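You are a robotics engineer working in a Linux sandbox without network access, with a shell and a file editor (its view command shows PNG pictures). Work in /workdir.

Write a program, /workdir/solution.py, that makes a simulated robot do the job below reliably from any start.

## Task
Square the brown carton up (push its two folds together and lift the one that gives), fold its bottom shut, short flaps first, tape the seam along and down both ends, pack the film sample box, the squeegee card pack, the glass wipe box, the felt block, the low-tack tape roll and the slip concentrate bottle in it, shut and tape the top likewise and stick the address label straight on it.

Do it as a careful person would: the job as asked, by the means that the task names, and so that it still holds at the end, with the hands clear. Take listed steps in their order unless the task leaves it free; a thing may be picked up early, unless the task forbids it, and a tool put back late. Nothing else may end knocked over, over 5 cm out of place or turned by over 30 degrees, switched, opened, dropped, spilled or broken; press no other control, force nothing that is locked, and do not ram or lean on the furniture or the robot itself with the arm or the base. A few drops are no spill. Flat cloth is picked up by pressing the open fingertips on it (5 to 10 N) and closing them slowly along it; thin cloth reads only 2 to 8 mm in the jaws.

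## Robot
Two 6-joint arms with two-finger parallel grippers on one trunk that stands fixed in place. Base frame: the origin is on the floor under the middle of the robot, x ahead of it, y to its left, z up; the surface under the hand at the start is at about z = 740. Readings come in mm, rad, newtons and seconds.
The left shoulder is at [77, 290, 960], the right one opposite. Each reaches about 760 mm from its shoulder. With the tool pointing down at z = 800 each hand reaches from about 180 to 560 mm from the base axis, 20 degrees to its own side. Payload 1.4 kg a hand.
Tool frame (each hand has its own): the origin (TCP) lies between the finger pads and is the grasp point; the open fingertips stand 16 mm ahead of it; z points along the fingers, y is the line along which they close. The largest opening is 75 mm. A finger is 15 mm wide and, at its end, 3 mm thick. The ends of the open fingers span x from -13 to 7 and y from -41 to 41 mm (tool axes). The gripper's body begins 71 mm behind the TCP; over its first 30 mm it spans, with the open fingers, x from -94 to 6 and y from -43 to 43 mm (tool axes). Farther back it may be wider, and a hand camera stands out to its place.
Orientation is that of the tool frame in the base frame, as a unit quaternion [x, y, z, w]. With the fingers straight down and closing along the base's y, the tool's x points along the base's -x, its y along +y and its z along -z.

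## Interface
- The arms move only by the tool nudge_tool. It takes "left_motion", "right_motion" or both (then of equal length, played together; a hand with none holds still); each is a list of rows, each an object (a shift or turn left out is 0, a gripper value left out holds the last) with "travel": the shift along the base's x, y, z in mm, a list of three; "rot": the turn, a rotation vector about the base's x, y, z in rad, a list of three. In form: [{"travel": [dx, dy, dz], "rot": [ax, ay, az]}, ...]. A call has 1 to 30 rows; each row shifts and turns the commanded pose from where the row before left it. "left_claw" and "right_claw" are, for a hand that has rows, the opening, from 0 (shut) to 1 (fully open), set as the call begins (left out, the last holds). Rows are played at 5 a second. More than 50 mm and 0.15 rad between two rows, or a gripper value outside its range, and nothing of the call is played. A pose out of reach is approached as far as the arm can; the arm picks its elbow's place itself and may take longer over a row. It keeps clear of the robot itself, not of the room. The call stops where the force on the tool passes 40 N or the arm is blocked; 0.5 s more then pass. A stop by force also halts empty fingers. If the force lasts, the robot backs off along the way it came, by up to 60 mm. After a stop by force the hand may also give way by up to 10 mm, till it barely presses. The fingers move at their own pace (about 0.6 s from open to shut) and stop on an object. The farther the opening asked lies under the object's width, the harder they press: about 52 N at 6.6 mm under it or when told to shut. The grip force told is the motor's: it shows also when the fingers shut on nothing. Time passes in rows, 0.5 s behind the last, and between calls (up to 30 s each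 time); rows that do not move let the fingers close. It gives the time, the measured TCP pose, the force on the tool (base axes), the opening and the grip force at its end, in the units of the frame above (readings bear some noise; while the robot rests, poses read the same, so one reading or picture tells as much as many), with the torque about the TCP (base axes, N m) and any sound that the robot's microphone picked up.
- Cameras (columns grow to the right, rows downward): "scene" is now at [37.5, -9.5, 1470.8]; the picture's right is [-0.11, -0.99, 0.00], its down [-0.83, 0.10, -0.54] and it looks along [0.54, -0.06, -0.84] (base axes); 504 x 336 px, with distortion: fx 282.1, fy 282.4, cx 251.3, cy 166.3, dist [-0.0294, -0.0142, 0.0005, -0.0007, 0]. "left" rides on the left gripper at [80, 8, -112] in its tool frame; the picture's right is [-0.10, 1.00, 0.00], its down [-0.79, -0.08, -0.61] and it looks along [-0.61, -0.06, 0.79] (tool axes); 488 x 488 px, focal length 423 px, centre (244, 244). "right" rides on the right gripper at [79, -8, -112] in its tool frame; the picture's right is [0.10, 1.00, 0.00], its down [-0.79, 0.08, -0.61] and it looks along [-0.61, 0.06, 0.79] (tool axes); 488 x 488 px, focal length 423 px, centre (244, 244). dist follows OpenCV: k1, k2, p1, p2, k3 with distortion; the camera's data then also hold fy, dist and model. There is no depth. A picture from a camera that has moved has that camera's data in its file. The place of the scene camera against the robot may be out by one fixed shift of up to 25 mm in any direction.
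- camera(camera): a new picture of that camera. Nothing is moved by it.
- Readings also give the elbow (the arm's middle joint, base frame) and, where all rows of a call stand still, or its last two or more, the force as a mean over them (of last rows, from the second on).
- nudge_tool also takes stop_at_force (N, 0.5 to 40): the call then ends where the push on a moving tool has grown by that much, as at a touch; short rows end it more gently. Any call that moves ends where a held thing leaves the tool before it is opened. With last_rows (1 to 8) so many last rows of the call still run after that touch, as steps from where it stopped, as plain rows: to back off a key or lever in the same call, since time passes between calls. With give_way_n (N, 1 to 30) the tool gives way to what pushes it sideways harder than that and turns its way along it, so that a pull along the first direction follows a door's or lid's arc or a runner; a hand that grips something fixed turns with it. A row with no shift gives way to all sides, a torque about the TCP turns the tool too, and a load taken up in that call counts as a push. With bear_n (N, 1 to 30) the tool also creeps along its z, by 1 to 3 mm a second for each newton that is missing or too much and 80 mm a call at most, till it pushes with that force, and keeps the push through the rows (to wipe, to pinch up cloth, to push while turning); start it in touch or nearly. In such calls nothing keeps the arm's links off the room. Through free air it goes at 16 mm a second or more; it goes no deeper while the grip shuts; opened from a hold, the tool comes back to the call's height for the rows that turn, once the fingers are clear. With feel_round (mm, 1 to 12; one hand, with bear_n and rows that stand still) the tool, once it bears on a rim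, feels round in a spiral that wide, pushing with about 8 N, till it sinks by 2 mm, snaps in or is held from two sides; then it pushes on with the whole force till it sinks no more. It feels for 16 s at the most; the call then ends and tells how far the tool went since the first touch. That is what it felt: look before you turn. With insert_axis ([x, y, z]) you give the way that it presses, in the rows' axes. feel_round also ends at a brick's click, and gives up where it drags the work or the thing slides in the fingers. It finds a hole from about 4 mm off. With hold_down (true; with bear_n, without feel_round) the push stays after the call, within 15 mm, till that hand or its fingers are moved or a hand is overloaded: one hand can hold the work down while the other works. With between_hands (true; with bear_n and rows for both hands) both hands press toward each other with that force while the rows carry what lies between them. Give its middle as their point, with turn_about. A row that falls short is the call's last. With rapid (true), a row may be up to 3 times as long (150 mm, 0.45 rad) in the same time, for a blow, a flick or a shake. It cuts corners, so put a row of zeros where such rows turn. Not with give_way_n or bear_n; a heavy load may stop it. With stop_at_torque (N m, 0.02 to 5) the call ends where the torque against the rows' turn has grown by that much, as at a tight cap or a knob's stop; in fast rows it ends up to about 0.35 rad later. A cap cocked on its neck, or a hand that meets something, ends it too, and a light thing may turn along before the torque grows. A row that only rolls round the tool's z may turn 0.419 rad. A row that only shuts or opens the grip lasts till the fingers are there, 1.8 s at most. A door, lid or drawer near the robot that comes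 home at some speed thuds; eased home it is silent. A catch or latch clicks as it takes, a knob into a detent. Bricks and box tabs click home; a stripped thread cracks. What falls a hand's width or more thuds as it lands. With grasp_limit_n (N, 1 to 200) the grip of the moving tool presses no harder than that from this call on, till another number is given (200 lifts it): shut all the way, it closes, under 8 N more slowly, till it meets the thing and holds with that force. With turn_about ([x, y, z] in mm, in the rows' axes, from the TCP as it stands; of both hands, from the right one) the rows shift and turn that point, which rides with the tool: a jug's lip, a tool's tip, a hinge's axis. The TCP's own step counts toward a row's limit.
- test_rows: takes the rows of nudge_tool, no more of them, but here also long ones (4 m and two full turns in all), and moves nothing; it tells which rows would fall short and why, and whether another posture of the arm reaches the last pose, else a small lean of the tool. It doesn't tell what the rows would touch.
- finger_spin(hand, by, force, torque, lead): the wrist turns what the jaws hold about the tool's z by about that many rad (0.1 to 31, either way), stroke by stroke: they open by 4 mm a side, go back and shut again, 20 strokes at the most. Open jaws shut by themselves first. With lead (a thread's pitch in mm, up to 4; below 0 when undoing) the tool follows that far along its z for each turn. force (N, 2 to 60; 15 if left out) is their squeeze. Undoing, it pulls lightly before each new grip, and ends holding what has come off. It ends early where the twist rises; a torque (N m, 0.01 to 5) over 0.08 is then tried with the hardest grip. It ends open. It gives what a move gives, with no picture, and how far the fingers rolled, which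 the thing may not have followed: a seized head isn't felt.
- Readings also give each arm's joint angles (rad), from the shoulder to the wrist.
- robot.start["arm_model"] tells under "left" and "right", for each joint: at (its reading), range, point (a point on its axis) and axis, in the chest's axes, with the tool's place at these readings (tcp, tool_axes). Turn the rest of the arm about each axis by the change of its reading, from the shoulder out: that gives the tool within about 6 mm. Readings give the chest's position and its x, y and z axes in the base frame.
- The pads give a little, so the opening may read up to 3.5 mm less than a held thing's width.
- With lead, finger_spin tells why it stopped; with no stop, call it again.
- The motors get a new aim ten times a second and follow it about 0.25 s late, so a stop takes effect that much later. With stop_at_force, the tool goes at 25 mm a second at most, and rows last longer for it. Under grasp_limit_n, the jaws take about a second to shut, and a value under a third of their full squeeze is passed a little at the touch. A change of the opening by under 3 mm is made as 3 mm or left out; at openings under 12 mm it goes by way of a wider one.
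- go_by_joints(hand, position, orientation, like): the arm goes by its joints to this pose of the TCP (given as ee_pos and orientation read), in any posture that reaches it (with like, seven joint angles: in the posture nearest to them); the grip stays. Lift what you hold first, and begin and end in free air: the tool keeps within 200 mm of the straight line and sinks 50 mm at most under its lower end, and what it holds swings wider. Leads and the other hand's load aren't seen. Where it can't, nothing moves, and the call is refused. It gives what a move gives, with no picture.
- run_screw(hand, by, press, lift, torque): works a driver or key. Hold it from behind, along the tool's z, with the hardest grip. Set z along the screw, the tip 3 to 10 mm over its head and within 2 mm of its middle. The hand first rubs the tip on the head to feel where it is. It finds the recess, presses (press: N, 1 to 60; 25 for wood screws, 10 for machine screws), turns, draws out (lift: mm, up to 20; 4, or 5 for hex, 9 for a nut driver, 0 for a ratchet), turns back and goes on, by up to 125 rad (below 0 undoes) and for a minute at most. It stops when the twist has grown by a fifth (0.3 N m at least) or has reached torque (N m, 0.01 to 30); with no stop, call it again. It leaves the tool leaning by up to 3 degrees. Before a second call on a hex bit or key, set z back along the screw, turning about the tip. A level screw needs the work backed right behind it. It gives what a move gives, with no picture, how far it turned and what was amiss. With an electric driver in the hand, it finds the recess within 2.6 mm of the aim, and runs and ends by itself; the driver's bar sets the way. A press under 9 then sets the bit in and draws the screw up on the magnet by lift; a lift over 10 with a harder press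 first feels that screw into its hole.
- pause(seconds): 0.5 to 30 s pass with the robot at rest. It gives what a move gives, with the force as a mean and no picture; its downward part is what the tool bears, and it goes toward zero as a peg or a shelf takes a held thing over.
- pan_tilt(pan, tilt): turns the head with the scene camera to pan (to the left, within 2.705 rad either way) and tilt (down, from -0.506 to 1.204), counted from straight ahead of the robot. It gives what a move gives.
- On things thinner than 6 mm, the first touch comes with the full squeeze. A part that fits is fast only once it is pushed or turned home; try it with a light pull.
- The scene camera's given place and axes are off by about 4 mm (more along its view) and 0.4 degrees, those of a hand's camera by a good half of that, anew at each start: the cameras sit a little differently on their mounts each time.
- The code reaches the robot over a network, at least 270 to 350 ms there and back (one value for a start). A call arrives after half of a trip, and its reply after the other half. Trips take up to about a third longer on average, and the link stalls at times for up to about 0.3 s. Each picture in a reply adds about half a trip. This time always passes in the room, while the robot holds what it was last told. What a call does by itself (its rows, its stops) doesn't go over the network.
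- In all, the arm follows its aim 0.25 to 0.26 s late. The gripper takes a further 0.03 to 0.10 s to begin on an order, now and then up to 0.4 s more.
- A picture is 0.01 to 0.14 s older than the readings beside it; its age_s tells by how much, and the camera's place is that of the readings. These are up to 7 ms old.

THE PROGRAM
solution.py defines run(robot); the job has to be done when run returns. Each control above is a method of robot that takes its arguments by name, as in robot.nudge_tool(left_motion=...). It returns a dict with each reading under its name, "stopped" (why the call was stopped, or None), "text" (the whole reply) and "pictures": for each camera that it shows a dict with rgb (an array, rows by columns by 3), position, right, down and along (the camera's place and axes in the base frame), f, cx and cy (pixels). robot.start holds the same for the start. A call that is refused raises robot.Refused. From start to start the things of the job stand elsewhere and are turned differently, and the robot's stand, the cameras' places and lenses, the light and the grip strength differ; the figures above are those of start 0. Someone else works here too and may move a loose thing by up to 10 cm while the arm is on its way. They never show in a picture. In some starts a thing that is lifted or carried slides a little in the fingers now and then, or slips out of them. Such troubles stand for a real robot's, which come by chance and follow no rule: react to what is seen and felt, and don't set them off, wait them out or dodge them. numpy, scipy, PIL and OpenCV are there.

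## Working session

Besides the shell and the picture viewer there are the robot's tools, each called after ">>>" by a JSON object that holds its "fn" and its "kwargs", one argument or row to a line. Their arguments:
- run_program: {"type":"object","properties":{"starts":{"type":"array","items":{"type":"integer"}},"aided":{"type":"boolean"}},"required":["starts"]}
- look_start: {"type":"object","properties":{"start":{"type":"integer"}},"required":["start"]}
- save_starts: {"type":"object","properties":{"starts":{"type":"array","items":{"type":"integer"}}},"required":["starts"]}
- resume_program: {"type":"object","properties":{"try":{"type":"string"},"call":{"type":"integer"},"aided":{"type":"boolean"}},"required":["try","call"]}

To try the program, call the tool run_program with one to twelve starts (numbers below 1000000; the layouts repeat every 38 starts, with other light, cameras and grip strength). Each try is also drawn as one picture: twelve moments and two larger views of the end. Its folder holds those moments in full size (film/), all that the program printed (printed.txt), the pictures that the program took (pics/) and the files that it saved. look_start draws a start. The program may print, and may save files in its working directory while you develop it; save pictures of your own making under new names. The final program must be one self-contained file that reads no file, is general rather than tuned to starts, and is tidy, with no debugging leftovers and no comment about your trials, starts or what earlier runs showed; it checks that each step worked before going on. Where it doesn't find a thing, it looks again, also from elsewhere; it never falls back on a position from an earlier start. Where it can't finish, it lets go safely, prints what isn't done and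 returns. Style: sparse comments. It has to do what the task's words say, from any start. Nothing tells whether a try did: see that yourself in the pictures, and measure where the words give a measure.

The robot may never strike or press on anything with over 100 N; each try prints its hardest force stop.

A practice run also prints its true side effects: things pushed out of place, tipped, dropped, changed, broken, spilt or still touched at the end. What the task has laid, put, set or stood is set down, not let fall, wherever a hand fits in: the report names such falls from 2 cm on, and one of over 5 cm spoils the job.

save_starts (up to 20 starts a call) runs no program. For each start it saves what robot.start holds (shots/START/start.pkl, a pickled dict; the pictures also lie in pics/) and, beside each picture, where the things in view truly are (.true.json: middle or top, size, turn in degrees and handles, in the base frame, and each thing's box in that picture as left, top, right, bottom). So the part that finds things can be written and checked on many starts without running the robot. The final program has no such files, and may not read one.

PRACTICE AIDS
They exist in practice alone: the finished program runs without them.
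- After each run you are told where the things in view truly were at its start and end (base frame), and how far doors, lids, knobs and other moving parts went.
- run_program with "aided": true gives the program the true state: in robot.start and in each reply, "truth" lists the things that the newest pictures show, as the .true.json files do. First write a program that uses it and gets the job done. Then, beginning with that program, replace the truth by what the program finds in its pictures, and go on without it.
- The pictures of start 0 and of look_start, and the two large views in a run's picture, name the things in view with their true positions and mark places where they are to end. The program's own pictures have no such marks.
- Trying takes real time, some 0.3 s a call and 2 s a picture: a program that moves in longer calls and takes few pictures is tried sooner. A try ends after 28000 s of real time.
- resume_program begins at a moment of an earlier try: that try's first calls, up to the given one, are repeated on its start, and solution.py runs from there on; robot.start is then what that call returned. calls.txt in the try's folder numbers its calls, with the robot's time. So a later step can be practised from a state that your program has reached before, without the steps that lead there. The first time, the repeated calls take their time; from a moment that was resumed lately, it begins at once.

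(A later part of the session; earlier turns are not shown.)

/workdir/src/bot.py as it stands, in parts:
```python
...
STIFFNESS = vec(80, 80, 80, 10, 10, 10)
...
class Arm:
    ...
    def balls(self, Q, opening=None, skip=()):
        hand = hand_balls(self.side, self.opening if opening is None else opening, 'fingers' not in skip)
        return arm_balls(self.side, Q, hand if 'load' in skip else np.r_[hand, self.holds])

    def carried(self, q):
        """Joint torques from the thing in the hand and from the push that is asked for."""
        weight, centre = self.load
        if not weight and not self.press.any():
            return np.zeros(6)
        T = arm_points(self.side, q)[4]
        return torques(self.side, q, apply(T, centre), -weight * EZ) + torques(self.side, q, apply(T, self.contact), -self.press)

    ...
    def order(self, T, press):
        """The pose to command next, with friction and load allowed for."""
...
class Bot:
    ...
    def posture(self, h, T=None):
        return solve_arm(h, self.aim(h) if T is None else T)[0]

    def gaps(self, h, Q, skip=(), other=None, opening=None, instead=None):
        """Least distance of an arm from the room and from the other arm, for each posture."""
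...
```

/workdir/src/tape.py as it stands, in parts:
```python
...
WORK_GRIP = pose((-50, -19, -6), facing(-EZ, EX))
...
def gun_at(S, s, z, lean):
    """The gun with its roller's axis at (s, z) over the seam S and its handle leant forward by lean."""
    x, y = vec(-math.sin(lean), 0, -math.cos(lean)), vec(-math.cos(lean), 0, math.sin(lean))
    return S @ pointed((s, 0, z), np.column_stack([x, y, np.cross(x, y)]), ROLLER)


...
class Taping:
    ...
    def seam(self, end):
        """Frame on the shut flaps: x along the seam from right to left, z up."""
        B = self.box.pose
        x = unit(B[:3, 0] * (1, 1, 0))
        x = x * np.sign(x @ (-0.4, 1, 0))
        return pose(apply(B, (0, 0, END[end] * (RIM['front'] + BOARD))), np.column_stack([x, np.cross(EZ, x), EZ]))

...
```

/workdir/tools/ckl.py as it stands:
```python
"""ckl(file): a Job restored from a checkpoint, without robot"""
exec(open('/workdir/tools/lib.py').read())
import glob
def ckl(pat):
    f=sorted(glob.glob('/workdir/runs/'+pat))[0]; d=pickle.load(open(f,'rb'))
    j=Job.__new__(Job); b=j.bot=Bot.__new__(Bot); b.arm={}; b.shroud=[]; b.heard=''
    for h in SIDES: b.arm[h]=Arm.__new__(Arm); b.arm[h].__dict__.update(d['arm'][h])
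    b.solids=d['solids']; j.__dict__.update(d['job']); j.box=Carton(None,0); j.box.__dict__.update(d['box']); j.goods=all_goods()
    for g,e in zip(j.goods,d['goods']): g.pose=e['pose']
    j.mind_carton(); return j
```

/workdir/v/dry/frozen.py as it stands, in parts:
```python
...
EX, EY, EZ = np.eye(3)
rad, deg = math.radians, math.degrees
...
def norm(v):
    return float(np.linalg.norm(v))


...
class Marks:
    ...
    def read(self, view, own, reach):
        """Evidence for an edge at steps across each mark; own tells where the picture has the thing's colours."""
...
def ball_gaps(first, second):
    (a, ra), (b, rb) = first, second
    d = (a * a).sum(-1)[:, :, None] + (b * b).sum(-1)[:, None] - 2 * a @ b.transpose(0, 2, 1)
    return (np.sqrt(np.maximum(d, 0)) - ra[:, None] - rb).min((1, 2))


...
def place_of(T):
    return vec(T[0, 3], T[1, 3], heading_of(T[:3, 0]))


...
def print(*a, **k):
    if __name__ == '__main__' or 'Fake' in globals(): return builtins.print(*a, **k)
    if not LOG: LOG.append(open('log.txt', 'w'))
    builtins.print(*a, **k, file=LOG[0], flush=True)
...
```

>>> {"fn": "run_program", "kwargs": {
  "starts": [38,42,43,45,46,47],
  "aided": true
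}}

```text
start 38: the program ran to its end; ended at 1032 s after 524 calls; force stops 0; side effects: kit carton back bottom is still touched; kit carton front bottom is still touched; kit gun is still touched; picture: runs/071_start38/film.png
truly, at the start (base frame, mm): brown carton middle [445.0, -115.0, 742.0], turned -90.0 degrees; film sample box middle [670.0, 211.0, 758.0], turned -158.0 degrees; brown carton inside top [400.0, -115.0, 818.0], turned -90.0 degrees; squeegee card pack middle [492.0, 97.0, 749.0], turned -65.0 degrees; glass wipe box middle [366.0, 216.0, 754.0], turned -145.0 degrees; felt block middle [645.0, -32.0, 752.0], turned -114.0 degrees; low-tack tape roll middle [477.0, 298.0, 749.0], turned -98.0 degrees; slip concentrate bottle middle [394.0, 91.0, 775.0], turned 23.0 degrees; address label middle [630.0, -435.0, 815.0], turned -90.0 degrees; brown carton back bottom flap middle [356.0, -265.0, 751.0], turned to 0.0 degrees (shut 90.0, open 0.0); brown carton front bottom flap middle [356.0, -115.0, 742.0], turned to 0.0 degrees (shut 90.0, open 0.0); brown carton back wall middle [445.0, -265.0, 751.0], turned to 178.0 degrees (shut 90.0, open 0.0); brown carton left bottom flap middle [360.0, -80.0, 748.0], turned to 0.0 degrees (shut 90.0, open 0.0); brown carton left wall middle [445.0, -80.0, 748.0], turned to 2.0 degrees (shut 90.0, open 0.0); brown carton back top flap middle [534.0, -265.0, 751.0], turned to 0.0 degrees (shut 90.0, open 0.0); brown carton front top flap middle [534.0, -115.0, 742.0], turned to 0.0 degrees (shut 90.0, open 0.0)
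truly, at the end (base frame, mm): brown carton middle [372.0, -138.0, 866.0], turned -39.0 degrees; film sample box middle [670.0, 211.0, 758.0], turned -158.0 degrees; squeegee card pack middle [372.0, 386.0, 749.0], turned 15.0 degrees; glass wipe box middle [431.0, 200.0, 754.0], turned 165.0 degrees; felt block middle [502.0, 371.0, 752.0], turned -171.0 degrees; slip concentrate bottle middle [314.0, 231.0, 775.0], turned 40.0 degrees; address label middle [630.0, -435.0, 815.0], turned -90.0 degrees; brown carton left bottom flap middle [363.0, -32.0, 913.0], turned to 90.1 degrees (shut 90.0, open 0.0); brown carton left wall middle [334.0, -8.0, 866.0], turned to 89.8 degrees (shut 90.0, open 0.0); red tape gun middle [457.0, -114.0, 1074.0], turned -23.0 degrees; brown carton front bottom flap middle [396.0, -108.0, 917.0], turned to 90.4 degrees (shut 90.0, open 0.0); brown carton back bottom flap middle [445.0, -49.0, 917.0], turned to 90.3 degrees (shut 90.0, open 0.0); brown carton left top flap middle [334.0, -8.0, 781.0], turned to 0.9 degrees (shut 90.0, open 0.0); brown carton front top flap middle [372.0, -138.0, 778.0], turned to -0.2 degrees (shut 90.0, open 0.0)
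truly, parts that move: brown carton back bottom flap turns from 90 (shut) to 0 (open) degrees: 0 at the start, -16.4 to 90.3 on the way, 90.3 at the end; brown carton front bottom flap turns from 90 (shut) to 0 (open) degrees: 0 at the start, 0 to 90.8 on the way, 90.4 at the end; brown carton back wall turns from 90 (shut) to 0 (open) degrees: 178 at the start, 45 to 178 on the way, 90.2 at the end; brown carton left bottom flap turns from 90 (shut) to 0 (open) degrees: 0 at the start, -0.1 to 109.1 on the way, 90.1 at the end; brown carton left wall turns from 90 (shut) to 0 (open) degrees: 2 at the start, 2 to 135 on the way, 89.8 at the end; brown carton back top flap turns from 90 (shut) to 0 (open) degrees: 0 at the start, -1 to 3.4 on the way, 1.5 at the end; brown carton front top flap turns from 90 (shut) to 0 (open) degrees: 0 at the start, -0.9 to 3.6 on the way, -0.2 at the end; brown carton left top flap turns from 90 (shut) to 0 (open) degrees: 0 at the start, 0 to 5.5 on the way, 0.9 at the end
TROUBLE 718s fold and tape the bottom the roller has left its track
TROUBLE 816s fold and tape the bottom the roller has left its track
TROUBLE 912s fold and tape the bottom the roller has left its track
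TROUBLE 1032s fold and tape the bottom the roller has left its track
FAILED after ['stand it bottom up'] RuntimeError('too many')

start 42: the program ran to its end; ended at 1811 s after 870 calls; force stops 0; side effects: kit carton back top is still touched; kit carton front top is still touched; kit gun is still touched; picture: runs/071_start42/film.png
truly, at the start (base frame, mm): film sample box middle [682.0, 218.0, 758.0], turned 11.0 degrees; brown carton inside top [446.0, -83.0, 818.0], turned -112.0 degrees; squeegee card pack middle [639.0, 43.0, 749.0], turned -116.0 degrees; glass wipe box middle [459.0, 336.0, 754.0], turned 40.0 degrees; felt block middle [412.0, 164.0, 752.0], turned 161.0 degrees; low-tack tape roll middle [530.0, 143.0, 749.0], turned 161.0 degrees; slip concentrate bottle middle [583.0, 304.0, 775.0], turned 172.0 degrees; address label middle [630.0, -385.0, 815.0], turned -90.0 degrees; brown carton back bottom flap middle [349.0, -206.0, 751.0], turned to 0.0 degrees (shut 90.0, open 0.0); brown carton front bottom flap middle [405.0, -67.0, 742.0], turned to 0.0 degrees (shut 90.0, open 0.0); brown carton left bottom flap middle [422.0, -35.0, 748.0], turned to 0.0 degrees (shut 90.0, open 0.0); brown carton back wall middle [431.0, -239.0, 751.0], turned to 178.0 degrees (shut 90.0, open 0.0); brown carton left wall middle [501.0, -67.0, 748.0], turned to 2.0 degrees (shut 90.0, open 0.0); brown carton back top flap middle [514.0, -272.0, 751.0], turned to 0.0 degrees (shut 90.0, open 0.0); brown carton front top flap middle [570.0, -133.0, 742.0], turned to 0.0 degrees (shut 90.0, open 0.0); brown carton left top flap middle [579.0, -99.0, 748.0], turned to 0.0 degrees (shut 90.0, open 0.0)
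truly, at the end (base frame, mm): brown carton middle [475.0, -26.0, 792.0], turned -45.0 degrees; film sample box middle [383.0, -90.0, 765.0], turned -44.0 degrees; brown carton inside top [421.0, -81.0, 748.0], turned -45.0 degrees; squeegee card pack middle [430.0, -57.0, 755.0], turned 136.0 degrees; glass wipe box middle [497.0, -106.0, 761.0], turned -47.0 degrees; felt block middle [402.0, -105.0, 795.0], turned 136.0 degrees; low-tack tape roll middle [458.0, -161.0, 757.0], turned 154.0 degrees; slip concentrate bottle middle [448.0, -78.0, 798.0], turned 126.0 degrees; address label middle [630.0, -385.0, 815.0], turned -90.0 degrees; brown carton left top flap middle [370.0, -30.0, 839.0], turned to 90.0 degrees (shut 90.0, open 0.0); brown carton left wall middle [343.0, -4.0, 792.0], turned to 88.5 degrees (shut 90.0, open 0.0); red tape gun middle [572.0, -242.0, 955.0], turned 134.0 degrees; brown carton front top flap middle [448.0, -53.0, 843.0], turned to 90.3 degrees (shut 90.0, open 0.0); brown carton back top flap middle [396.0, -111.0, 843.0], turned to 90.3 degrees (shut 90.0, open 0.0); brown carton back wall middle [370.0, -138.0, 792.0], turned to 91.5 degrees (shut 90.0, open 0.0); brown carton front bottom flap middle [448.0, -53.0, 742.0], turned to 90.0 degrees (shut 90.0, open 0.0)
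truly, parts that move: brown carton back bottom flap turns from 90 (shut) to 0 (open) degrees: 0 at the start, -13.8 to 90.3 on the way, 90 at the end; brown carton front bottom flap turns from 90 (shut) to 0 (open) degrees: 0 at the start, -0.2 to 90.9 on the way, 90 at the end; brown carton left bottom flap turns from 90 (shut) to 0 (open) degrees: 0 at the start, -0.8 to 105.6 on the way, 89.7 at the end; brown carton back wall turns from 90 (shut) to 0 (open) degrees: 178 at the start, 45 to 178 on the way, 91.5 at the end; brown carton left wall turns from 90 (shut) to 0 (open) degrees: 2 at the start, 2 to 135 on the way, 88.5 at the end; brown carton back top flap turns from 90 (shut) to 0 (open) degrees: 0 at the start, 0 to 90.4 on the way, 90.3 at the end; brown carton front top flap turns from 90 (shut) to 0 (open) degrees: 0 at the start, -15.7 to 90.3 on the way, 90.3 at the end; brown carton left top flap turns from 90 (shut) to 0 (open) degrees: 0 at the start, -0.7 to 112.2 on the way, 90 at the end
TROUBLE 1579s fold and tape the top the tape has not taken
TROUBLE 1654s fold and tape the top the tape has not taken
TROUBLE 1733s fold and tape the top the tape has not taken
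TROUBLE 1811s fold and tape the top the tape has not taken
FAILED after ['move it to be taped'] RuntimeError('too many')

start 43: the program ran to its end; ended at 1481 s after 730 calls; force stops 0; side effects: kit carton back top is still touched; kit carton front top is still touched; kit gun is still touched; picture: runs/071_start43/film.png
truly, at the start (base frame, mm): brown carton middle [345.0, -65.0, 742.0], turned -90.0 degrees; film sample box middle [461.0, 288.0, 758.0], turned -123.0 degrees; brown carton inside top [300.0, -65.0, 818.0], turned -90.0 degrees; squeegee card pack middle [600.0, 233.0, 749.0], turned 119.0 degrees; glass wipe box middle [242.0, 185.0, 754.0], turned -163.0 degrees; felt block middle [354.0, 253.0, 752.0], turned 131.0 degrees; low-tack tape roll middle [409.0, 97.0, 749.0], turned 161.0 degrees; slip concentrate bottle middle [243.0, 292.0, 775.0], turned -102.0 degrees; address label middle [530.0, -385.0, 815.0], turned -90.0 degrees; brown carton back wall middle [345.0, -215.0, 751.0], turned to 178.0 degrees (shut 90.0, open 0.0); brown carton back bottom flap middle [256.0, -215.0, 751.0], turned to 0.0 degrees (shut 90.0, open 0.0); brown carton front bottom flap middle [256.0, -65.0, 742.0], turned to 0.0 degrees (shut 90.0, open 0.0); brown carton left wall middle [345.0, -30.0, 748.0], turned to 2.0 degrees (shut 90.0, open 0.0); brown carton left bottom flap middle [260.0, -30.0, 748.0], turned to 0.0 degrees (shut 90.0, open 0.0); brown carton back top flap middle [434.0, -215.0, 751.0], turned to 0.0 degrees (shut 90.0, open 0.0); brown carton front top flap middle [434.0, -65.0, 742.0], turned to 0.0 degrees (shut 90.0, open 0.0)
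truly, at the end (base frame, mm): brown carton middle [459.0, -15.0, 792.0], turned -40.0 degrees; film sample box middle [371.0, -82.0, 765.0], turned 139.0 degrees; brown carton inside top [409.0, -74.0, 748.0], turned -40.0 degrees; squeegee card pack middle [411.0, -48.0, 755.0], turned 141.0 degrees; glass wipe box middle [488.0, -95.0, 761.0], turned 141.0 degrees; felt block middle [386.0, -97.0, 795.0], turned 140.0 degrees; low-tack tape roll middle [444.0, -149.0, 757.0], turned 178.0 degrees; slip concentrate bottle middle [431.0, -63.0, 798.0], turned -88.0 degrees; address label middle [530.0, -385.0, 815.0], turned -90.0 degrees; brown carton left top flap middle [355.0, -27.0, 839.0], turned to 90.0 degrees (shut 90.0, open 0.0); brown carton left wall middle [325.0, -3.0, 792.0], turned to 88.6 degrees (shut 90.0, open 0.0); red tape gun middle [576.0, -220.0, 952.0], turned 139.0 degrees; brown carton back top flap middle [387.0, -106.0, 843.0], turned to 90.3 degrees (shut 90.0, open 0.0); brown carton front top flap middle [434.0, -44.0, 843.0], turned to 90.3 degrees (shut 90.0, open 0.0); brown carton back wall middle [362.0, -135.0, 792.0], turned to 91.4 degrees (shut 90.0, open 0.0); brown carton back bottom flap middle [387.0, -106.0, 742.0], turned to 90.0 degrees (shut 90.0, open 0.0)
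truly, parts that move: brown carton back wall turns from 90 (shut) to 0 (open) degrees: 178 at the start, 45 to 178 on the way, 91.4 at the end; brown carton back bottom flap turns from 90 (shut) to 0 (open) degrees: 0 at the start, -14.5 to 90.3 on the way, 90 at the end; brown carton front bottom flap turns from 90 (shut) to 0 (open) degrees: 0 at the start, -0.1 to 91 on the way, 90 at the end; brown carton left wall turns from 90 (shut) to 0 (open) degrees: 2 at the start, 2 to 135 on the way, 88.6 at the end; brown carton left bottom flap turns from 90 (shut) to 0 (open) degrees: 0 at the start, 0 to 107.2 on the way, 89.7 at the end; brown carton back top flap turns from 90 (shut) to 0 (open) degrees: 0 at the start, -3.6 to 90.3 on the way, 90.3 at the end; brown carton front top flap turns from 90 (shut) to 0 (open) degrees: 0 at the start, -15 to 90.3 on the way, 90.3 at the end; brown carton left top flap turns from 90 (shut) to 0 (open) degrees: 0 at the start, -0.5 to 108.3 on the way, 90 at the end
TROUBLE 1256s fold and tape the top the tape has not taken
TROUBLE 1328s fold and tape the top the tape has not taken
TROUBLE 1405s fold and tape the top the tape has not taken
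TROUBLE 1481s fold and tape the top the tape has not taken
FAILED after ['move it to be taped'] RuntimeError('too many')

start 45: the program ran to its end; ended at 1812 s after 893 calls; force stops 1, the hardest at 40 N; side effects: none; picture: runs/071_start45/film.png
truly, at the start (base frame, mm): brown carton middle [345.0, -115.0, 742.0], turned -90.0 degrees; film sample box middle [547.0, -60.0, 758.0], turned 67.0 degrees; brown carton inside top [300.0, -115.0, 818.0], turned -90.0 degrees; squeegee card pack middle [472.0, 118.0, 749.0], turned -122.0 degrees; glass wipe box middle [488.0, 256.0, 754.0], turned 115.0 degrees; felt block middle [412.0, 291.0, 752.0], turned -76.0 degrees; low-tack tape roll middle [578.0, 72.0, 749.0], turned -121.0 degrees; slip concentrate bottle middle [252.0, 143.0, 775.0], turned 88.0 degrees; address label middle [530.0, -435.0, 815.0], turned -90.0 degrees; brown carton back bottom flap middle [256.0, -265.0, 751.0], turned to 0.0 degrees (shut 90.0, open 0.0); brown carton back wall middle [345.0, -265.0, 751.0], turned to 178.0 degrees (shut 90.0, open 0.0); brown carton front bottom flap middle [256.0, -115.0, 742.0], turned to 0.0 degrees (shut 90.0, open 0.0); brown carton left bottom flap middle [260.0, -80.0, 748.0], turned to 0.0 degrees (shut 90.0, open 0.0); brown carton left wall middle [345.0, -80.0, 748.0], turned to 2.0 degrees (shut 90.0, open 0.0); brown carton back top flap middle [434.0, -265.0, 751.0], turned to 0.0 degrees (shut 90.0, open 0.0); brown carton left top flap middle [430.0, -80.0, 748.0], turned to 0.0 degrees (shut 90.0, open 0.0)
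truly, at the end (base frame, mm): brown carton middle [467.0, -11.0, 792.0], turned -41.0 degrees; film sample box middle [378.0, -80.0, 765.0], turned 139.0 degrees; brown carton inside top [417.0, -69.0, 748.0], turned -41.0 degrees; squeegee card pack middle [423.0, -49.0, 755.0], turned 139.0 degrees; glass wipe box middle [493.0, -91.0, 761.0], turned 137.0 degrees; felt block middle [395.0, -91.0, 795.0], turned -41.0 degrees; low-tack tape roll middle [460.0, -148.0, 757.0], turned -108.0 degrees; slip concentrate bottle middle [437.0, -63.0, 798.0], turned 137.0 degrees; address label middle [530.0, -435.0, 815.0], turned -90.0 degrees; red tape gun middle [317.0, -546.0, 769.0], turned 55.0 degrees; label feeder middle [556.0, -435.0, 777.0], turned -90.0 degrees
truly, parts that move: brown carton back bottom flap turns from 90 (shut) to 0 (open) degrees: 0 at the start, -17.1 to 90.3 on the way, 90 at the end; brown carton back wall turns from 90 (shut) to 0 (open) degrees: 178 at the start, 45 to 178 on the way, 91 at the end; brown carton front bottom flap turns from 90 (shut) to 0 (open) degrees: 0 at the start, -0.1 to 91 on the way, 90 at the end; brown carton left bottom flap turns from 90 (shut) to 0 (open) degrees: 0 at the start, -0.3 to 103.5 on the way, 89.7 at the end; brown carton left wall turns from 90 (shut) to 0 (open) degrees: 2 at the start, 2 to 135 on the way, 89 at the end; brown carton back top flap turns from 90 (shut) to 0 (open) degrees: 0 at the start, 0 to 90.3 on the way, 53.3 at the end; brown carton left top flap turns from 90 (shut) to 0 (open) degrees: 0 at the start, 0 to 122.2 on the way, 87.8 at the end; brown carton front top flap turns from 90 (shut) to 0 (open) degrees: 0 at the start, -14.1 to 90.3 on the way, 52.7 at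 the end
TROUBLE 969s squeegee card pack a thing slipped out of the left hand
TROUBLE 1496s fold and tape the top could not take the tape gun
TROUBLE 1558s fold and tape the top the tape has not taken
TROUBLE 1692s fold and tape the top could not take the tape gun
TROUBLE 1812s fold and tape the top could not take the tape gun
FAILED after ['move it to be taped'] RuntimeError('too many')

start 46: the program ran to its end; ended at 1616 s after 776 calls; force stops 0; side effects: kit carton back top is still touched; kit carton front top is still touched; kit gun is still touched; picture: runs/071_start46/film.png
truly, at the start (base frame, mm): brown carton middle [370.0, -112.0, 742.0], turned -72.0 degrees; film sample box middle [557.0, 32.0, 758.0], turned 88.0 degrees; brown carton inside top [328.0, -126.0, 818.0], turned -72.0 degrees; squeegee card pack middle [367.0, 118.0, 749.0], turned -147.0 degrees; glass wipe box middle [407.0, 377.0, 754.0], turned -82.0 degrees; felt block middle [247.0, 121.0, 752.0], turned 76.0 degrees; low-tack tape roll middle [508.0, 342.0, 749.0], turned 143.0 degrees; slip concentrate bottle middle [451.0, 223.0, 775.0], turned 7.0 degrees; address label middle [637.0, -379.0, 815.0], turned -86.0 degrees; brown carton left bottom flap middle [278.0, -106.0, 748.0], turned to 0.0 degrees (shut 90.0, open 0.0); brown carton front bottom flap middle [286.0, -140.0, 742.0], turned to 0.0 degrees (shut 90.0, open 0.0); brown carton left wall middle [359.0, -79.0, 748.0], turned to 2.0 degrees (shut 90.0, open 0.0); brown carton back bottom flap middle [333.0, -283.0, 751.0], turned to 0.0 degrees (shut 90.0, open 0.0); brown carton back wall middle [417.0, -255.0, 751.0], turned to 178.0 degrees (shut 90.0, open 0.0);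 brown carton left top flap middle [439.0, -52.0, 748.0], turned to 0.0 degrees (shut 90.0, open 0.0); brown carton front top flap middle [454.0, -84.0, 742.0], turned to 0.0 degrees (shut 90.0, open 0.0)
truly, at the end (base frame, mm): brown carton middle [464.0, -25.0, 792.0], turned -43.0 degrees; brown carton inside top [412.0, -81.0, 748.0], turned -43.0 degrees; squeegee card pack middle [416.0, -59.0, 755.0], turned 139.0 degrees; glass wipe box middle [486.0, -104.0, 761.0], turned -43.0 degrees; felt block middle [390.0, -104.0, 795.0], turned -41.0 degrees; low-tack tape roll middle [450.0, -161.0, 757.0], turned 96.0 degrees; slip concentrate bottle middle [438.0, -74.0, 798.0], turned -25.0 degrees; address label middle [637.0, -379.0, 815.0], turned -86.0 degrees; brown carton left top flap middle [358.0, -31.0, 839.0], turned to 90.0 degrees (shut 90.0, open 0.0); brown carton left wall middle [330.0, -5.0, 792.0], turned to 89.6 degrees (shut 90.0, open 0.0); red tape gun middle [567.0, -236.0, 952.0], turned 134.0 degrees; brown carton back top flap middle [386.0, -110.0, 843.0], turned to 90.3 degrees (shut 90.0, open 0.0); brown carton front top flap middle [438.0, -53.0, 843.0], turned to 90.3 degrees (shut 90.0, open 0.0); brown carton back wall middle [360.0, -138.0, 792.0], turned to 90.4 degrees (shut 90.0, open 0.0); brown carton back bottom flap middle [386.0, -110.0, 742.0], turned to 90.0 degrees (shut 90.0, open 0.0); brown carton front bottom flap middle [438.0, -53.0, 742.0], turned to 90.0 degrees (shut 90.0, open 0.0)
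truly, parts that move: brown carton left bottom flap turns from 90 (shut) to 0 (open) degrees: 0 at the start, 0 to 105.1 on the way, 89.7 at the end; brown carton front bottom flap turns from 90 (shut) to 0 (open) degrees: 0 at the start, 0 to 90.7 on the way, 90 at the end; brown carton left wall turns from 90 (shut) to 0 (open) degrees: 2 at the start, 2 to 135 on the way, 89.6 at the end; brown carton back bottom flap turns from 90 (shut) to 0 (open) degrees: 0 at the start, -16.5 to 90.3 on the way, 90 at the end; brown carton back wall turns from 90 (shut) to 0 (open) degrees: 178 at the start, 45 to 178 on the way, 90.4 at the end; brown carton left top flap turns from 90 (shut) to 0 (open) degrees: 0 at the start, -0.5 to 123.8 on the way, 90 at the end; brown carton front top flap turns from 90 (shut) to 0 (open) degrees: 0 at the start, -14 to 90.3 on the way, 90.3 at the end; brown carton back top flap turns from 90 (shut) to 0 (open) degrees: 0 at the start, 0 to 90.3 on the way, 90.3 at the end
TROUBLE 631s fold and tape the bottom the roller has left its track
TROUBLE 1376s fold and tape the top the tape has not taken
TROUBLE 1457s fold and tape the top the tape has not taken
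TROUBLE 1537s fold and tape the top the tape has not taken
TROUBLE 1615s fold and tape the top the tape has not taken
FAILED after ['move it to be taped'] RuntimeError('too many')

start 47: the program ran to its end; ended at 1195 s after 597 calls; force stops 0; side effects: none; picture: runs/071_start47/film.png
truly, at the start (base frame, mm): brown carton middle [389.0, 17.0, 742.0], turned -87.0 degrees; film sample box middle [627.0, 327.0, 758.0], turned -156.0 degrees; brown carton inside top [345.0, 15.0, 818.0], turned -87.0 degrees; squeegee card pack middle [662.0, 149.0, 749.0], turned -43.0 degrees; glass wipe box middle [522.0, 210.0, 754.0], turned 159.0 degrees; felt block middle [424.0, 220.0, 752.0], turned -53.0 degrees; low-tack tape roll middle [331.0, 378.0, 749.0], turned 177.0 degrees; slip concentrate bottle middle [397.0, 300.0, 775.0], turned -20.0 degrees; brown carton back bottom flap middle [308.0, -137.0, 751.0], turned to 0.0 degrees (shut 90.0, open 0.0); brown carton front bottom flap middle [300.0, 13.0, 742.0], turned to 0.0 degrees (shut 90.0, open 0.0); brown carton left bottom flap middle [303.0, 48.0, 748.0], turned to 0.0 degrees (shut 90.0, open 0.0); brown carton back wall middle [396.0, -133.0, 751.0], turned to 178.0 degrees (shut 90.0, open 0.0); brown carton left wall middle [387.0, 52.0, 748.0], turned to 2.0 degrees (shut 90.0, open 0.0); brown carton back top flap middle [485.0, -128.0, 751.0], turned to 0.0 degrees (shut 90.0, open 0.0); brown carton front top flap middle [478.0, 21.0, 742.0], turned to 0.0 degrees (shut 90.0, open 0.0); brown carton left top flap middle [472.0, 56.0, 748.0], turned to 0.0 degrees (shut 90.0, open 0.0)
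truly, at the end (base frame, mm): brown carton middle [382.0, -262.0, 792.0], turned -39.0 degrees; film sample box middle [627.0, 327.0, 758.0], turned -156.0 degrees; squeegee card pack middle [662.0, 149.0, 749.0], turned -43.0 degrees; glass wipe box middle [510.0, 372.0, 754.0], turned -171.0 degrees; felt block middle [341.0, 481.0, 752.0], turned 33.0 degrees; low-tack tape roll middle [331.0, 378.0, 749.0], turned 177.0 degrees; slip concentrate bottle middle [398.0, 301.0, 775.0], turned -20.0 degrees; address label middle [678.0, -314.0, 815.0], turned -91.0 degrees; brown carton back top flap middle [287.0, -383.0, 883.0], turned to -1.4 degrees (shut 90.0, open 0.0); brown carton back wall middle [287.0, -383.0, 794.0], turned to 90.8 degrees (shut 90.0, open 0.0); brown carton left top flap middle [252.0, -255.0, 878.0], turned to 8.6 degrees (shut 90.0, open 0.0); brown carton right top flap middle [411.0, -383.0, 876.0], turned to 21.6 degrees (shut 90.0, open 0.0); brown carton front top flap middle [382.0, -261.0, 881.0], turned to 0.6 degrees (shut 90.0, open 0.0); brown carton back bottom flap middle [311.0, -354.0, 743.0], turned to 89.2 degrees (shut 90.0, open 0.0); brown carton left wall middle [247.0, -253.0, 793.0], turned to 89.2 degrees (shut 90.0, open 0.0); brown carton right wall middle [422.0, -393.0, 793.0], turned to 89.2 degrees (shut 90.0, open 0.0)
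truly, parts that move: brown carton back bottom flap turns from 90 (shut) to 0 (open) degrees: 0 at the start, -16.9 to 90.3 on the way, 89.2 at the end; brown carton front bottom flap turns from 90 (shut) to 0 (open) degrees: 0 at the start, 0 to 90.9 on the way, 89.8 at the end; brown carton left bottom flap turns from 90 (shut) to 0 (open) degrees: 0 at the start, -1.4 to 102.4 on the way, 89.7 at the end; brown carton back wall turns from 90 (shut) to 0 (open) degrees: 178 at the start, 45 to 178 on the way, 90.8 at the end; brown carton left wall turns from 90 (shut) to 0 (open) degrees: 2 at the start, 2 to 135 on the way, 89.2 at the end; brown carton back top flap turns from 90 (shut) to 0 (open) degrees: 0 at the start, -6.3 to 2.7 on the way, -1.4 at the end; brown carton front top flap turns from 90 (shut) to 0 (open) degrees: 0 at the start, 0 to 3.1 on the way, 0.6 at the end; brown carton left top flap turns from 90 (shut) to 0 (open) degrees: 0 at the start, 0 to 22.1 on the way, 8.6 at the end
TROUBLE 794s turn it over could not stand the carton up
TROUBLE 1072s turn it over could not stand the carton up
TROUBLE 1180s turn it over lost sight of the carton
TROUBLE 1191s turn it over lost sight of the carton
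FAILED after ['fold and tape the bottom'] RuntimeError('too many')
```

```bash
cd /workdir; W=130 tools/lg 71_42 "CK gun top" "CK trouble" | grep -v -E 'stock|poster|INHAND'; echo ====; W=130 tools/lg 71_38 "CK held" "CK trouble" | grep -v -E 'stock|poster|INHAND|heard: rip'; grep -B3 'left its track' runs/071_start38/log.txt runs/071_start46/log.txt | grep -E 'roll|>>' | cut -c17-140; grep 'gun held' runs/071_start42/log.txt
```

```text
CK gun top 1547s call +727
survey v129 1556s 0.88 0.99 50 at 424,-87,794 y-43 sh89 Ft45/45 Bt50/53 Lt90/87 Rt85/89
 seam held 1562s box 422,-85,792 yaw-44 sh88 Fb90 Bt90 Ft90 Lt90 | l e-4,7,1 F-3,3,20 r e-3,1,-1 F0,-1,1 
survey v130 1562s 0.91 0.98 45 at 423,-87,794 y-43 sh89 Ft90/90 Bt90/90 Lt90/90 Rt90/?
 gun held v131 w 21.8
CK held 1562s call +735
 roll (-125.5, -58.0) [-126. -0. -59.] F [-0. 1. 1.] box 422,-85,792 yaw-44
 >> [1571.6] heard: rip
 roll (-125.5, -58.0) [-126. -2. -57.] F [-5. -0. 1.] box 422,-85,792 yaw-44
 >> [1573.5] heard: snap, rip
 roll (-125.5, -25) [-124. -2. -25.] F [-5. -1. 0.] box 422,-85,792 yaw-44
 >> [1576.5] heard: rip
 roll (-125.5, -9) [-126. 1. -8.] F [-5. 1. 0.] box 422,-85,792 yaw-44
 roll (-125.5, -9) [-128. -0. -9.] F [-0. 1. 1.] box 422,-85,792 yaw-44
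fold and tape the top: the tape has not taken
CK trouble 1579s call +746
====
CK held 687s call +343
 roll (-125.5, -58.0) [-124. 1. -58.] F [ 0. -1. -2.] box 433,-95,866 yaw-41
 roll (-125.5, -58.0) [-125. -1. -57.] F [-5. -2. -2.] box 433,-95,866 yaw-41
 roll (-125.5, -25) [-125. 0. -28.] F [-6. -2. -3.] box 433,-95,866 yaw-41
 roll (-125.5, -9) [-125. 1. -7.] F [-5. -1. -3.] box 433,-95,866 yaw-41
 roll (-125.5, -9) [-125. 2. -12.] F [-0. -1. -2.] box 433,-95,866 yaw-41
 roll (-103, 15) [-100. 1. 15.] F [ 0. -1. -2.] box 433,-95,866 yaw-41
 roll (-102, 12) [-103. -2. 13.] F [-0. -1. 4.] box 433,-95,866 yaw-41
 roll (-85, 12) [-86. -1. 14.] F [-1. -1. 5.] box 433,-95,866 yaw-41
 roll (-45, 12) [-50. -0. 15.] F [-1. -2. 5.] box 433,-95,866 yaw-41
 roll (8, 12) [-10. -6. 16.] F [-1. -3. 6.] box 433,-95,866 yaw-41
fold and tape the bottom: the roller has left its track
CK trouble 718s call +360
/log.txt-  roll (-45, 12) [-50.  -0.  15.] F [-1. -2.  5.] box 433,-95,866 yaw-41
/log.txt-   >> [717.8] heard: rip
/log.txt-  roll (8, 12) [-10.  -6.  16.] F [-1. -3.  6.] box 433,-95,866 yaw-41
/log.txt:fold and tape the bottom: the roller has left its track
/log.txt-  roll (-45, 12) [-49.  -0.  15.] F [-1. -2.  5.] box 435,-94,866 yaw-41
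/log.txt-   >> [815.6] heard: rip
/log.txt-  roll (8, 12) [-10.  -5.  16.] F [-1. -3.  7.] box 435,-94,866 yaw-41
/log.txt:fold and tape the bottom: the roller has left its track
/log.txt-   >> [912.1] heard: rip
/log.txt-  roll (8, 12) [-10.  -5.  17.] F [-1. -3.  7.] box 437,-93,866 yaw-41
/log.txt:fold and tape the bottom: the roller has left its track
/log.txt-   >> [1032.2] heard: rip
/log.txt-  roll (8, 12) [-9. -5. 16.] F [-1. -3.  7.] box 420,-78,866 yaw-39
/log.txt:fold and tape the bottom: the roller has left its track
/log.txt-  File "solution.py", line 1522, in roll_to
/log.txt:    raise Trouble('the roller has left its track')
/log.txt:<run_path>.Trouble: the roller has left its track
/log.txt-   >> [631.0] heard: rip
/log.txt-  roll (8, 12) [-11.  -7.  18.] F [-1. -3.  7.] box 431,-91,866 yaw-43
/log.txt:fold and tape the bottom: the roller has left its track
   gun held v55 w 21.8
   gun held v131 w 21.8
   gun held v139 w 21.8
   gun held v147 w 21.8
   gun held v155 w 21.8
```

```bash
cd /workdir && cat > /tmp/t.py <<'E'
exec(open('/workdir/tools/ckl.py').read())
for p in ('071_start38/ck_68*held*','071_start46/ck_[56]*held*','071_start43/ck_[56]*held*'):
    j=ckl(p); b=j.bot; a=b.arm['right']; S=j.seam('bottom'); print(p, place_of(S))
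    for s,lean,f in ((-85,-17,6),(-45,-8,7),(-18,-4,8),(8,0,9),(60,18,7)):
        T=gun_at(S,s,12,rad(lean))@WORK_GRIP; a.order(T,-f*EZ); q=b.posture('right'); 
        lead=-a.carried(q)/STIFFNESS
        print('  ',s,np.round(q,2).tolist(),np.round(lead,2).tolist(),'tcp',round(norm(a.sent[:3,3]-T[:3,3])),'armgap',ball_gaps(a.balls(q),b.arm['left'].balls(b.posture('left'))).round(), 'room',b.gaps('right',q,skip=['arm','carton']).round())
E
python3 /tmp/t.py; grep -h "roll (8, 12)" runs/07[01]*/log.txt | cut -c1-60 | tr '\n' ';'; for s in 43 45 46; do grep -A7 'CK held' runs/071_start$s/log.txt | grep -E 'snap|held' | cut -c1-40 | tr '\n' ';'; echo; done
```

```text
071_start38/ck_68*held* [438.  -99.    2.4]
   -85 [-0.1, 0.28, 1.79, -0.5, 0.62, 0.3] [-0.0, 0.0, 0.0, -0.01, -0.0, -0.05] tcp 13 armgap [123.] room [142.]
   -45 [0.02, 0.05, 2.01, -0.49, 0.75, 0.14] [-0.0, 0.01, 0.01, 0.02, -0.0, -0.05] tcp 14 armgap [78.] room [151.]
   -18 [0.11, -0.06, 2.11, -0.47, 0.84, 0.07] [-0.0, 0.02, 0.02, 0.04, -0.0, -0.04] tcp 22 armgap [48.] room [150.]
   8 [0.22, -0.17, 2.19, -0.45, 0.95, 0.0] [-0.0, 0.02, 0.02, 0.08, -0.0, -0.04] tcp 34 armgap [22.] room [147.]
   60 [0.65, -0.38, 2.35, -0.39, 1.38, -0.31] [-0.0, 0.01, 0.02, 0.06, -0.0, 0.01] tcp 29 armgap [-38.] room [129.]
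071_start46/ck_[56]*held* [433.5 -90.4   2.4]
   -85 [-0.08, 0.25, 1.83, -0.51, 0.65, 0.3] [-0.0, 0.01, 0.0, -0.01, -0.0, -0.05] tcp 17 armgap [124.] room [144.]
   -45 [0.05, 0.03, 2.03, -0.49, 0.79, 0.14] [-0.0, 0.01, 0.01, 0.02, -0.0, -0.05] tcp 26 armgap [79.] room [151.]
   -18 [0.15, -0.09, 2.13, -0.47, 0.88, 0.07] [-0.0, 0.02, 0.02, 0.05, -0.0, -0.04] tcp 37 armgap [49.] room [150.]
   8 [0.26, -0.19, 2.2, -0.45, 1.0, 0.0] [-0.0, 0.02, 0.02, 0.08, -0.0, -0.04] tcp 50 armgap [23.] room [146.]
   60 [0.7, -0.37, 2.34, -0.4, 1.44, -0.31] [-0.0, 0.01, 0.02, 0.06, -0.0, 0.01] tcp 41 armgap [-40.] room [130.]
071_start43/ck_[56]*held* [431.3 -94.8   2.4]
   -85 [-0.09, 0.26, 1.82, -0.51, 0.63, 0.3] [-0.0, 0.0, 0.0, -0.01, -0.0, -0.05] tcp 10 armgap [121.] room [143.]
   -45 [0.04, 0.03, 2.03, -0.49, 0.76, 0.14] [-0.0, 0.01, 0.01, 0.02, -0.0, -0.05] tcp 14 armgap [76.] room [151.]
   -18 [0.13, -0.09, 2.13, -0.47, 0.85, 0.07] [-0.0, 0.02, 0.02, 0.04, -0.0, -0.04] tcp 23 armgap [46.] room [150.]
   8 [0.24, -0.19, 2.21, -0.44, 0.96, 0.0] [-0.0, 0.02, 0.02, 0.08, -0.0, -0.04] tcp 36 armgap [20.] room [146.]
   60 [0.68, -0.4, 2.36, -0.39, 1.4, -0.31] [-0.0, 0.01, 0.02, 0.06, -0.0, 0.01] tcp 27 armgap [-42.] room [128.]
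  roll (8, 12) [ 5. -1. 13.] F [-1. -0.  8.] box 469,-89,866;  roll (8, 12) [ 5. -1. 11.] F [-1.  1. 10.] box 479,-65,866;  roll (8, 12) [ 4. -1. 14.] F [-1.  1.  9.] box 481,-65,866;  roll (8, 12) [-11.  -3.  13.] F [-1.  2. 10.] box 484,-64,;  roll (8, 12) [ 1. -1. 13.] F [-1. -3.  7.] box 427,-89,866;  roll (8, 12) [ 4.  1. 15.] F [-1.  3. 12.] box 424,-98,866;  roll (8, 12) [ 4. -2. 17.] F [-1.  1. 10.] box 410,-72,866;  roll (8, 12) [ 8. -1. 15.] F [-1. -1.  9.] box 418,-88,866;  roll (8, 12) [ 3. -2. 17.] F [-1.  0. 10.] box 432,-91,866;  roll (8, 12) [ 4. -1. 15.] F [-1.  3. 11.] box 434,-90,866;  roll (8, 12) [-10.  -6.  16.] F [-1. -3.  6.] box 433,-95,;  roll (8, 12) [-10.  -5.  16.] F [-1. -3.  7.] box 435,-94,;  roll (8, 12) [-10.  -5.  17.] F [-1. -3.  7.] box 437,-93,;  roll (8, 12) [-9. -5. 16.] F [-1. -3.  7.] box 420,-78,866;  roll (8, 12) [ 2. -1. 12.] F [-1. -1.  8.] box 427,-90,866;  roll (8, 12) [ 7.  0. 15.] F [-1. -1.  8.] box 427,-90,866;  roll (8, 12) [ 8. -1. 14.] F [-0.  0. 10.] box 430,-86,866;  roll (8, 12) [-11.  -7.  18.] F [-1. -3.  7.] box 431,-91,;  roll (8, 12) [ 3. -1. 15.] F [-1. -4.  6.] box 433,-90,866;  roll (8, 12) [ 6.  1. 17.] F [-1. -0.  9.] box 440,-94,866;CK held 552s call +254 cpu 108;CK held 1243s call +594 cpu 166;   >> [1252.4] heard: snap, rip;CK held 1314s call +633 cpu 171;   >> [1323.0] heard: snap, rip;CK held 1390s call +676 cpu 176;   >> [1398.7] heard: snap, rip;CK held 1464s call +718 cpu 180;   >> [1476.5] heard: snap, rip;
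CK held 654s call +292 cpu 112;CK held 1541s call +712 cpu 183;   >> [1554.3] heard: snap, rip;
CK held 597s call +262 cpu 124;CK held 694s call +313 cpu 129;CK held 1360s call +634 cpu 183;   >> [1371.7] heard: snap, rip;CK held 1441s call +679 cpu 188;   >> [1452.2] heard: snap, rip;CK held 1520s call +722 cpu 193;   >> [1532.3] heard: snap, rip;CK held 1599s call +765 cpu 197;   >> [1610.8] heard: snap, rip;
```

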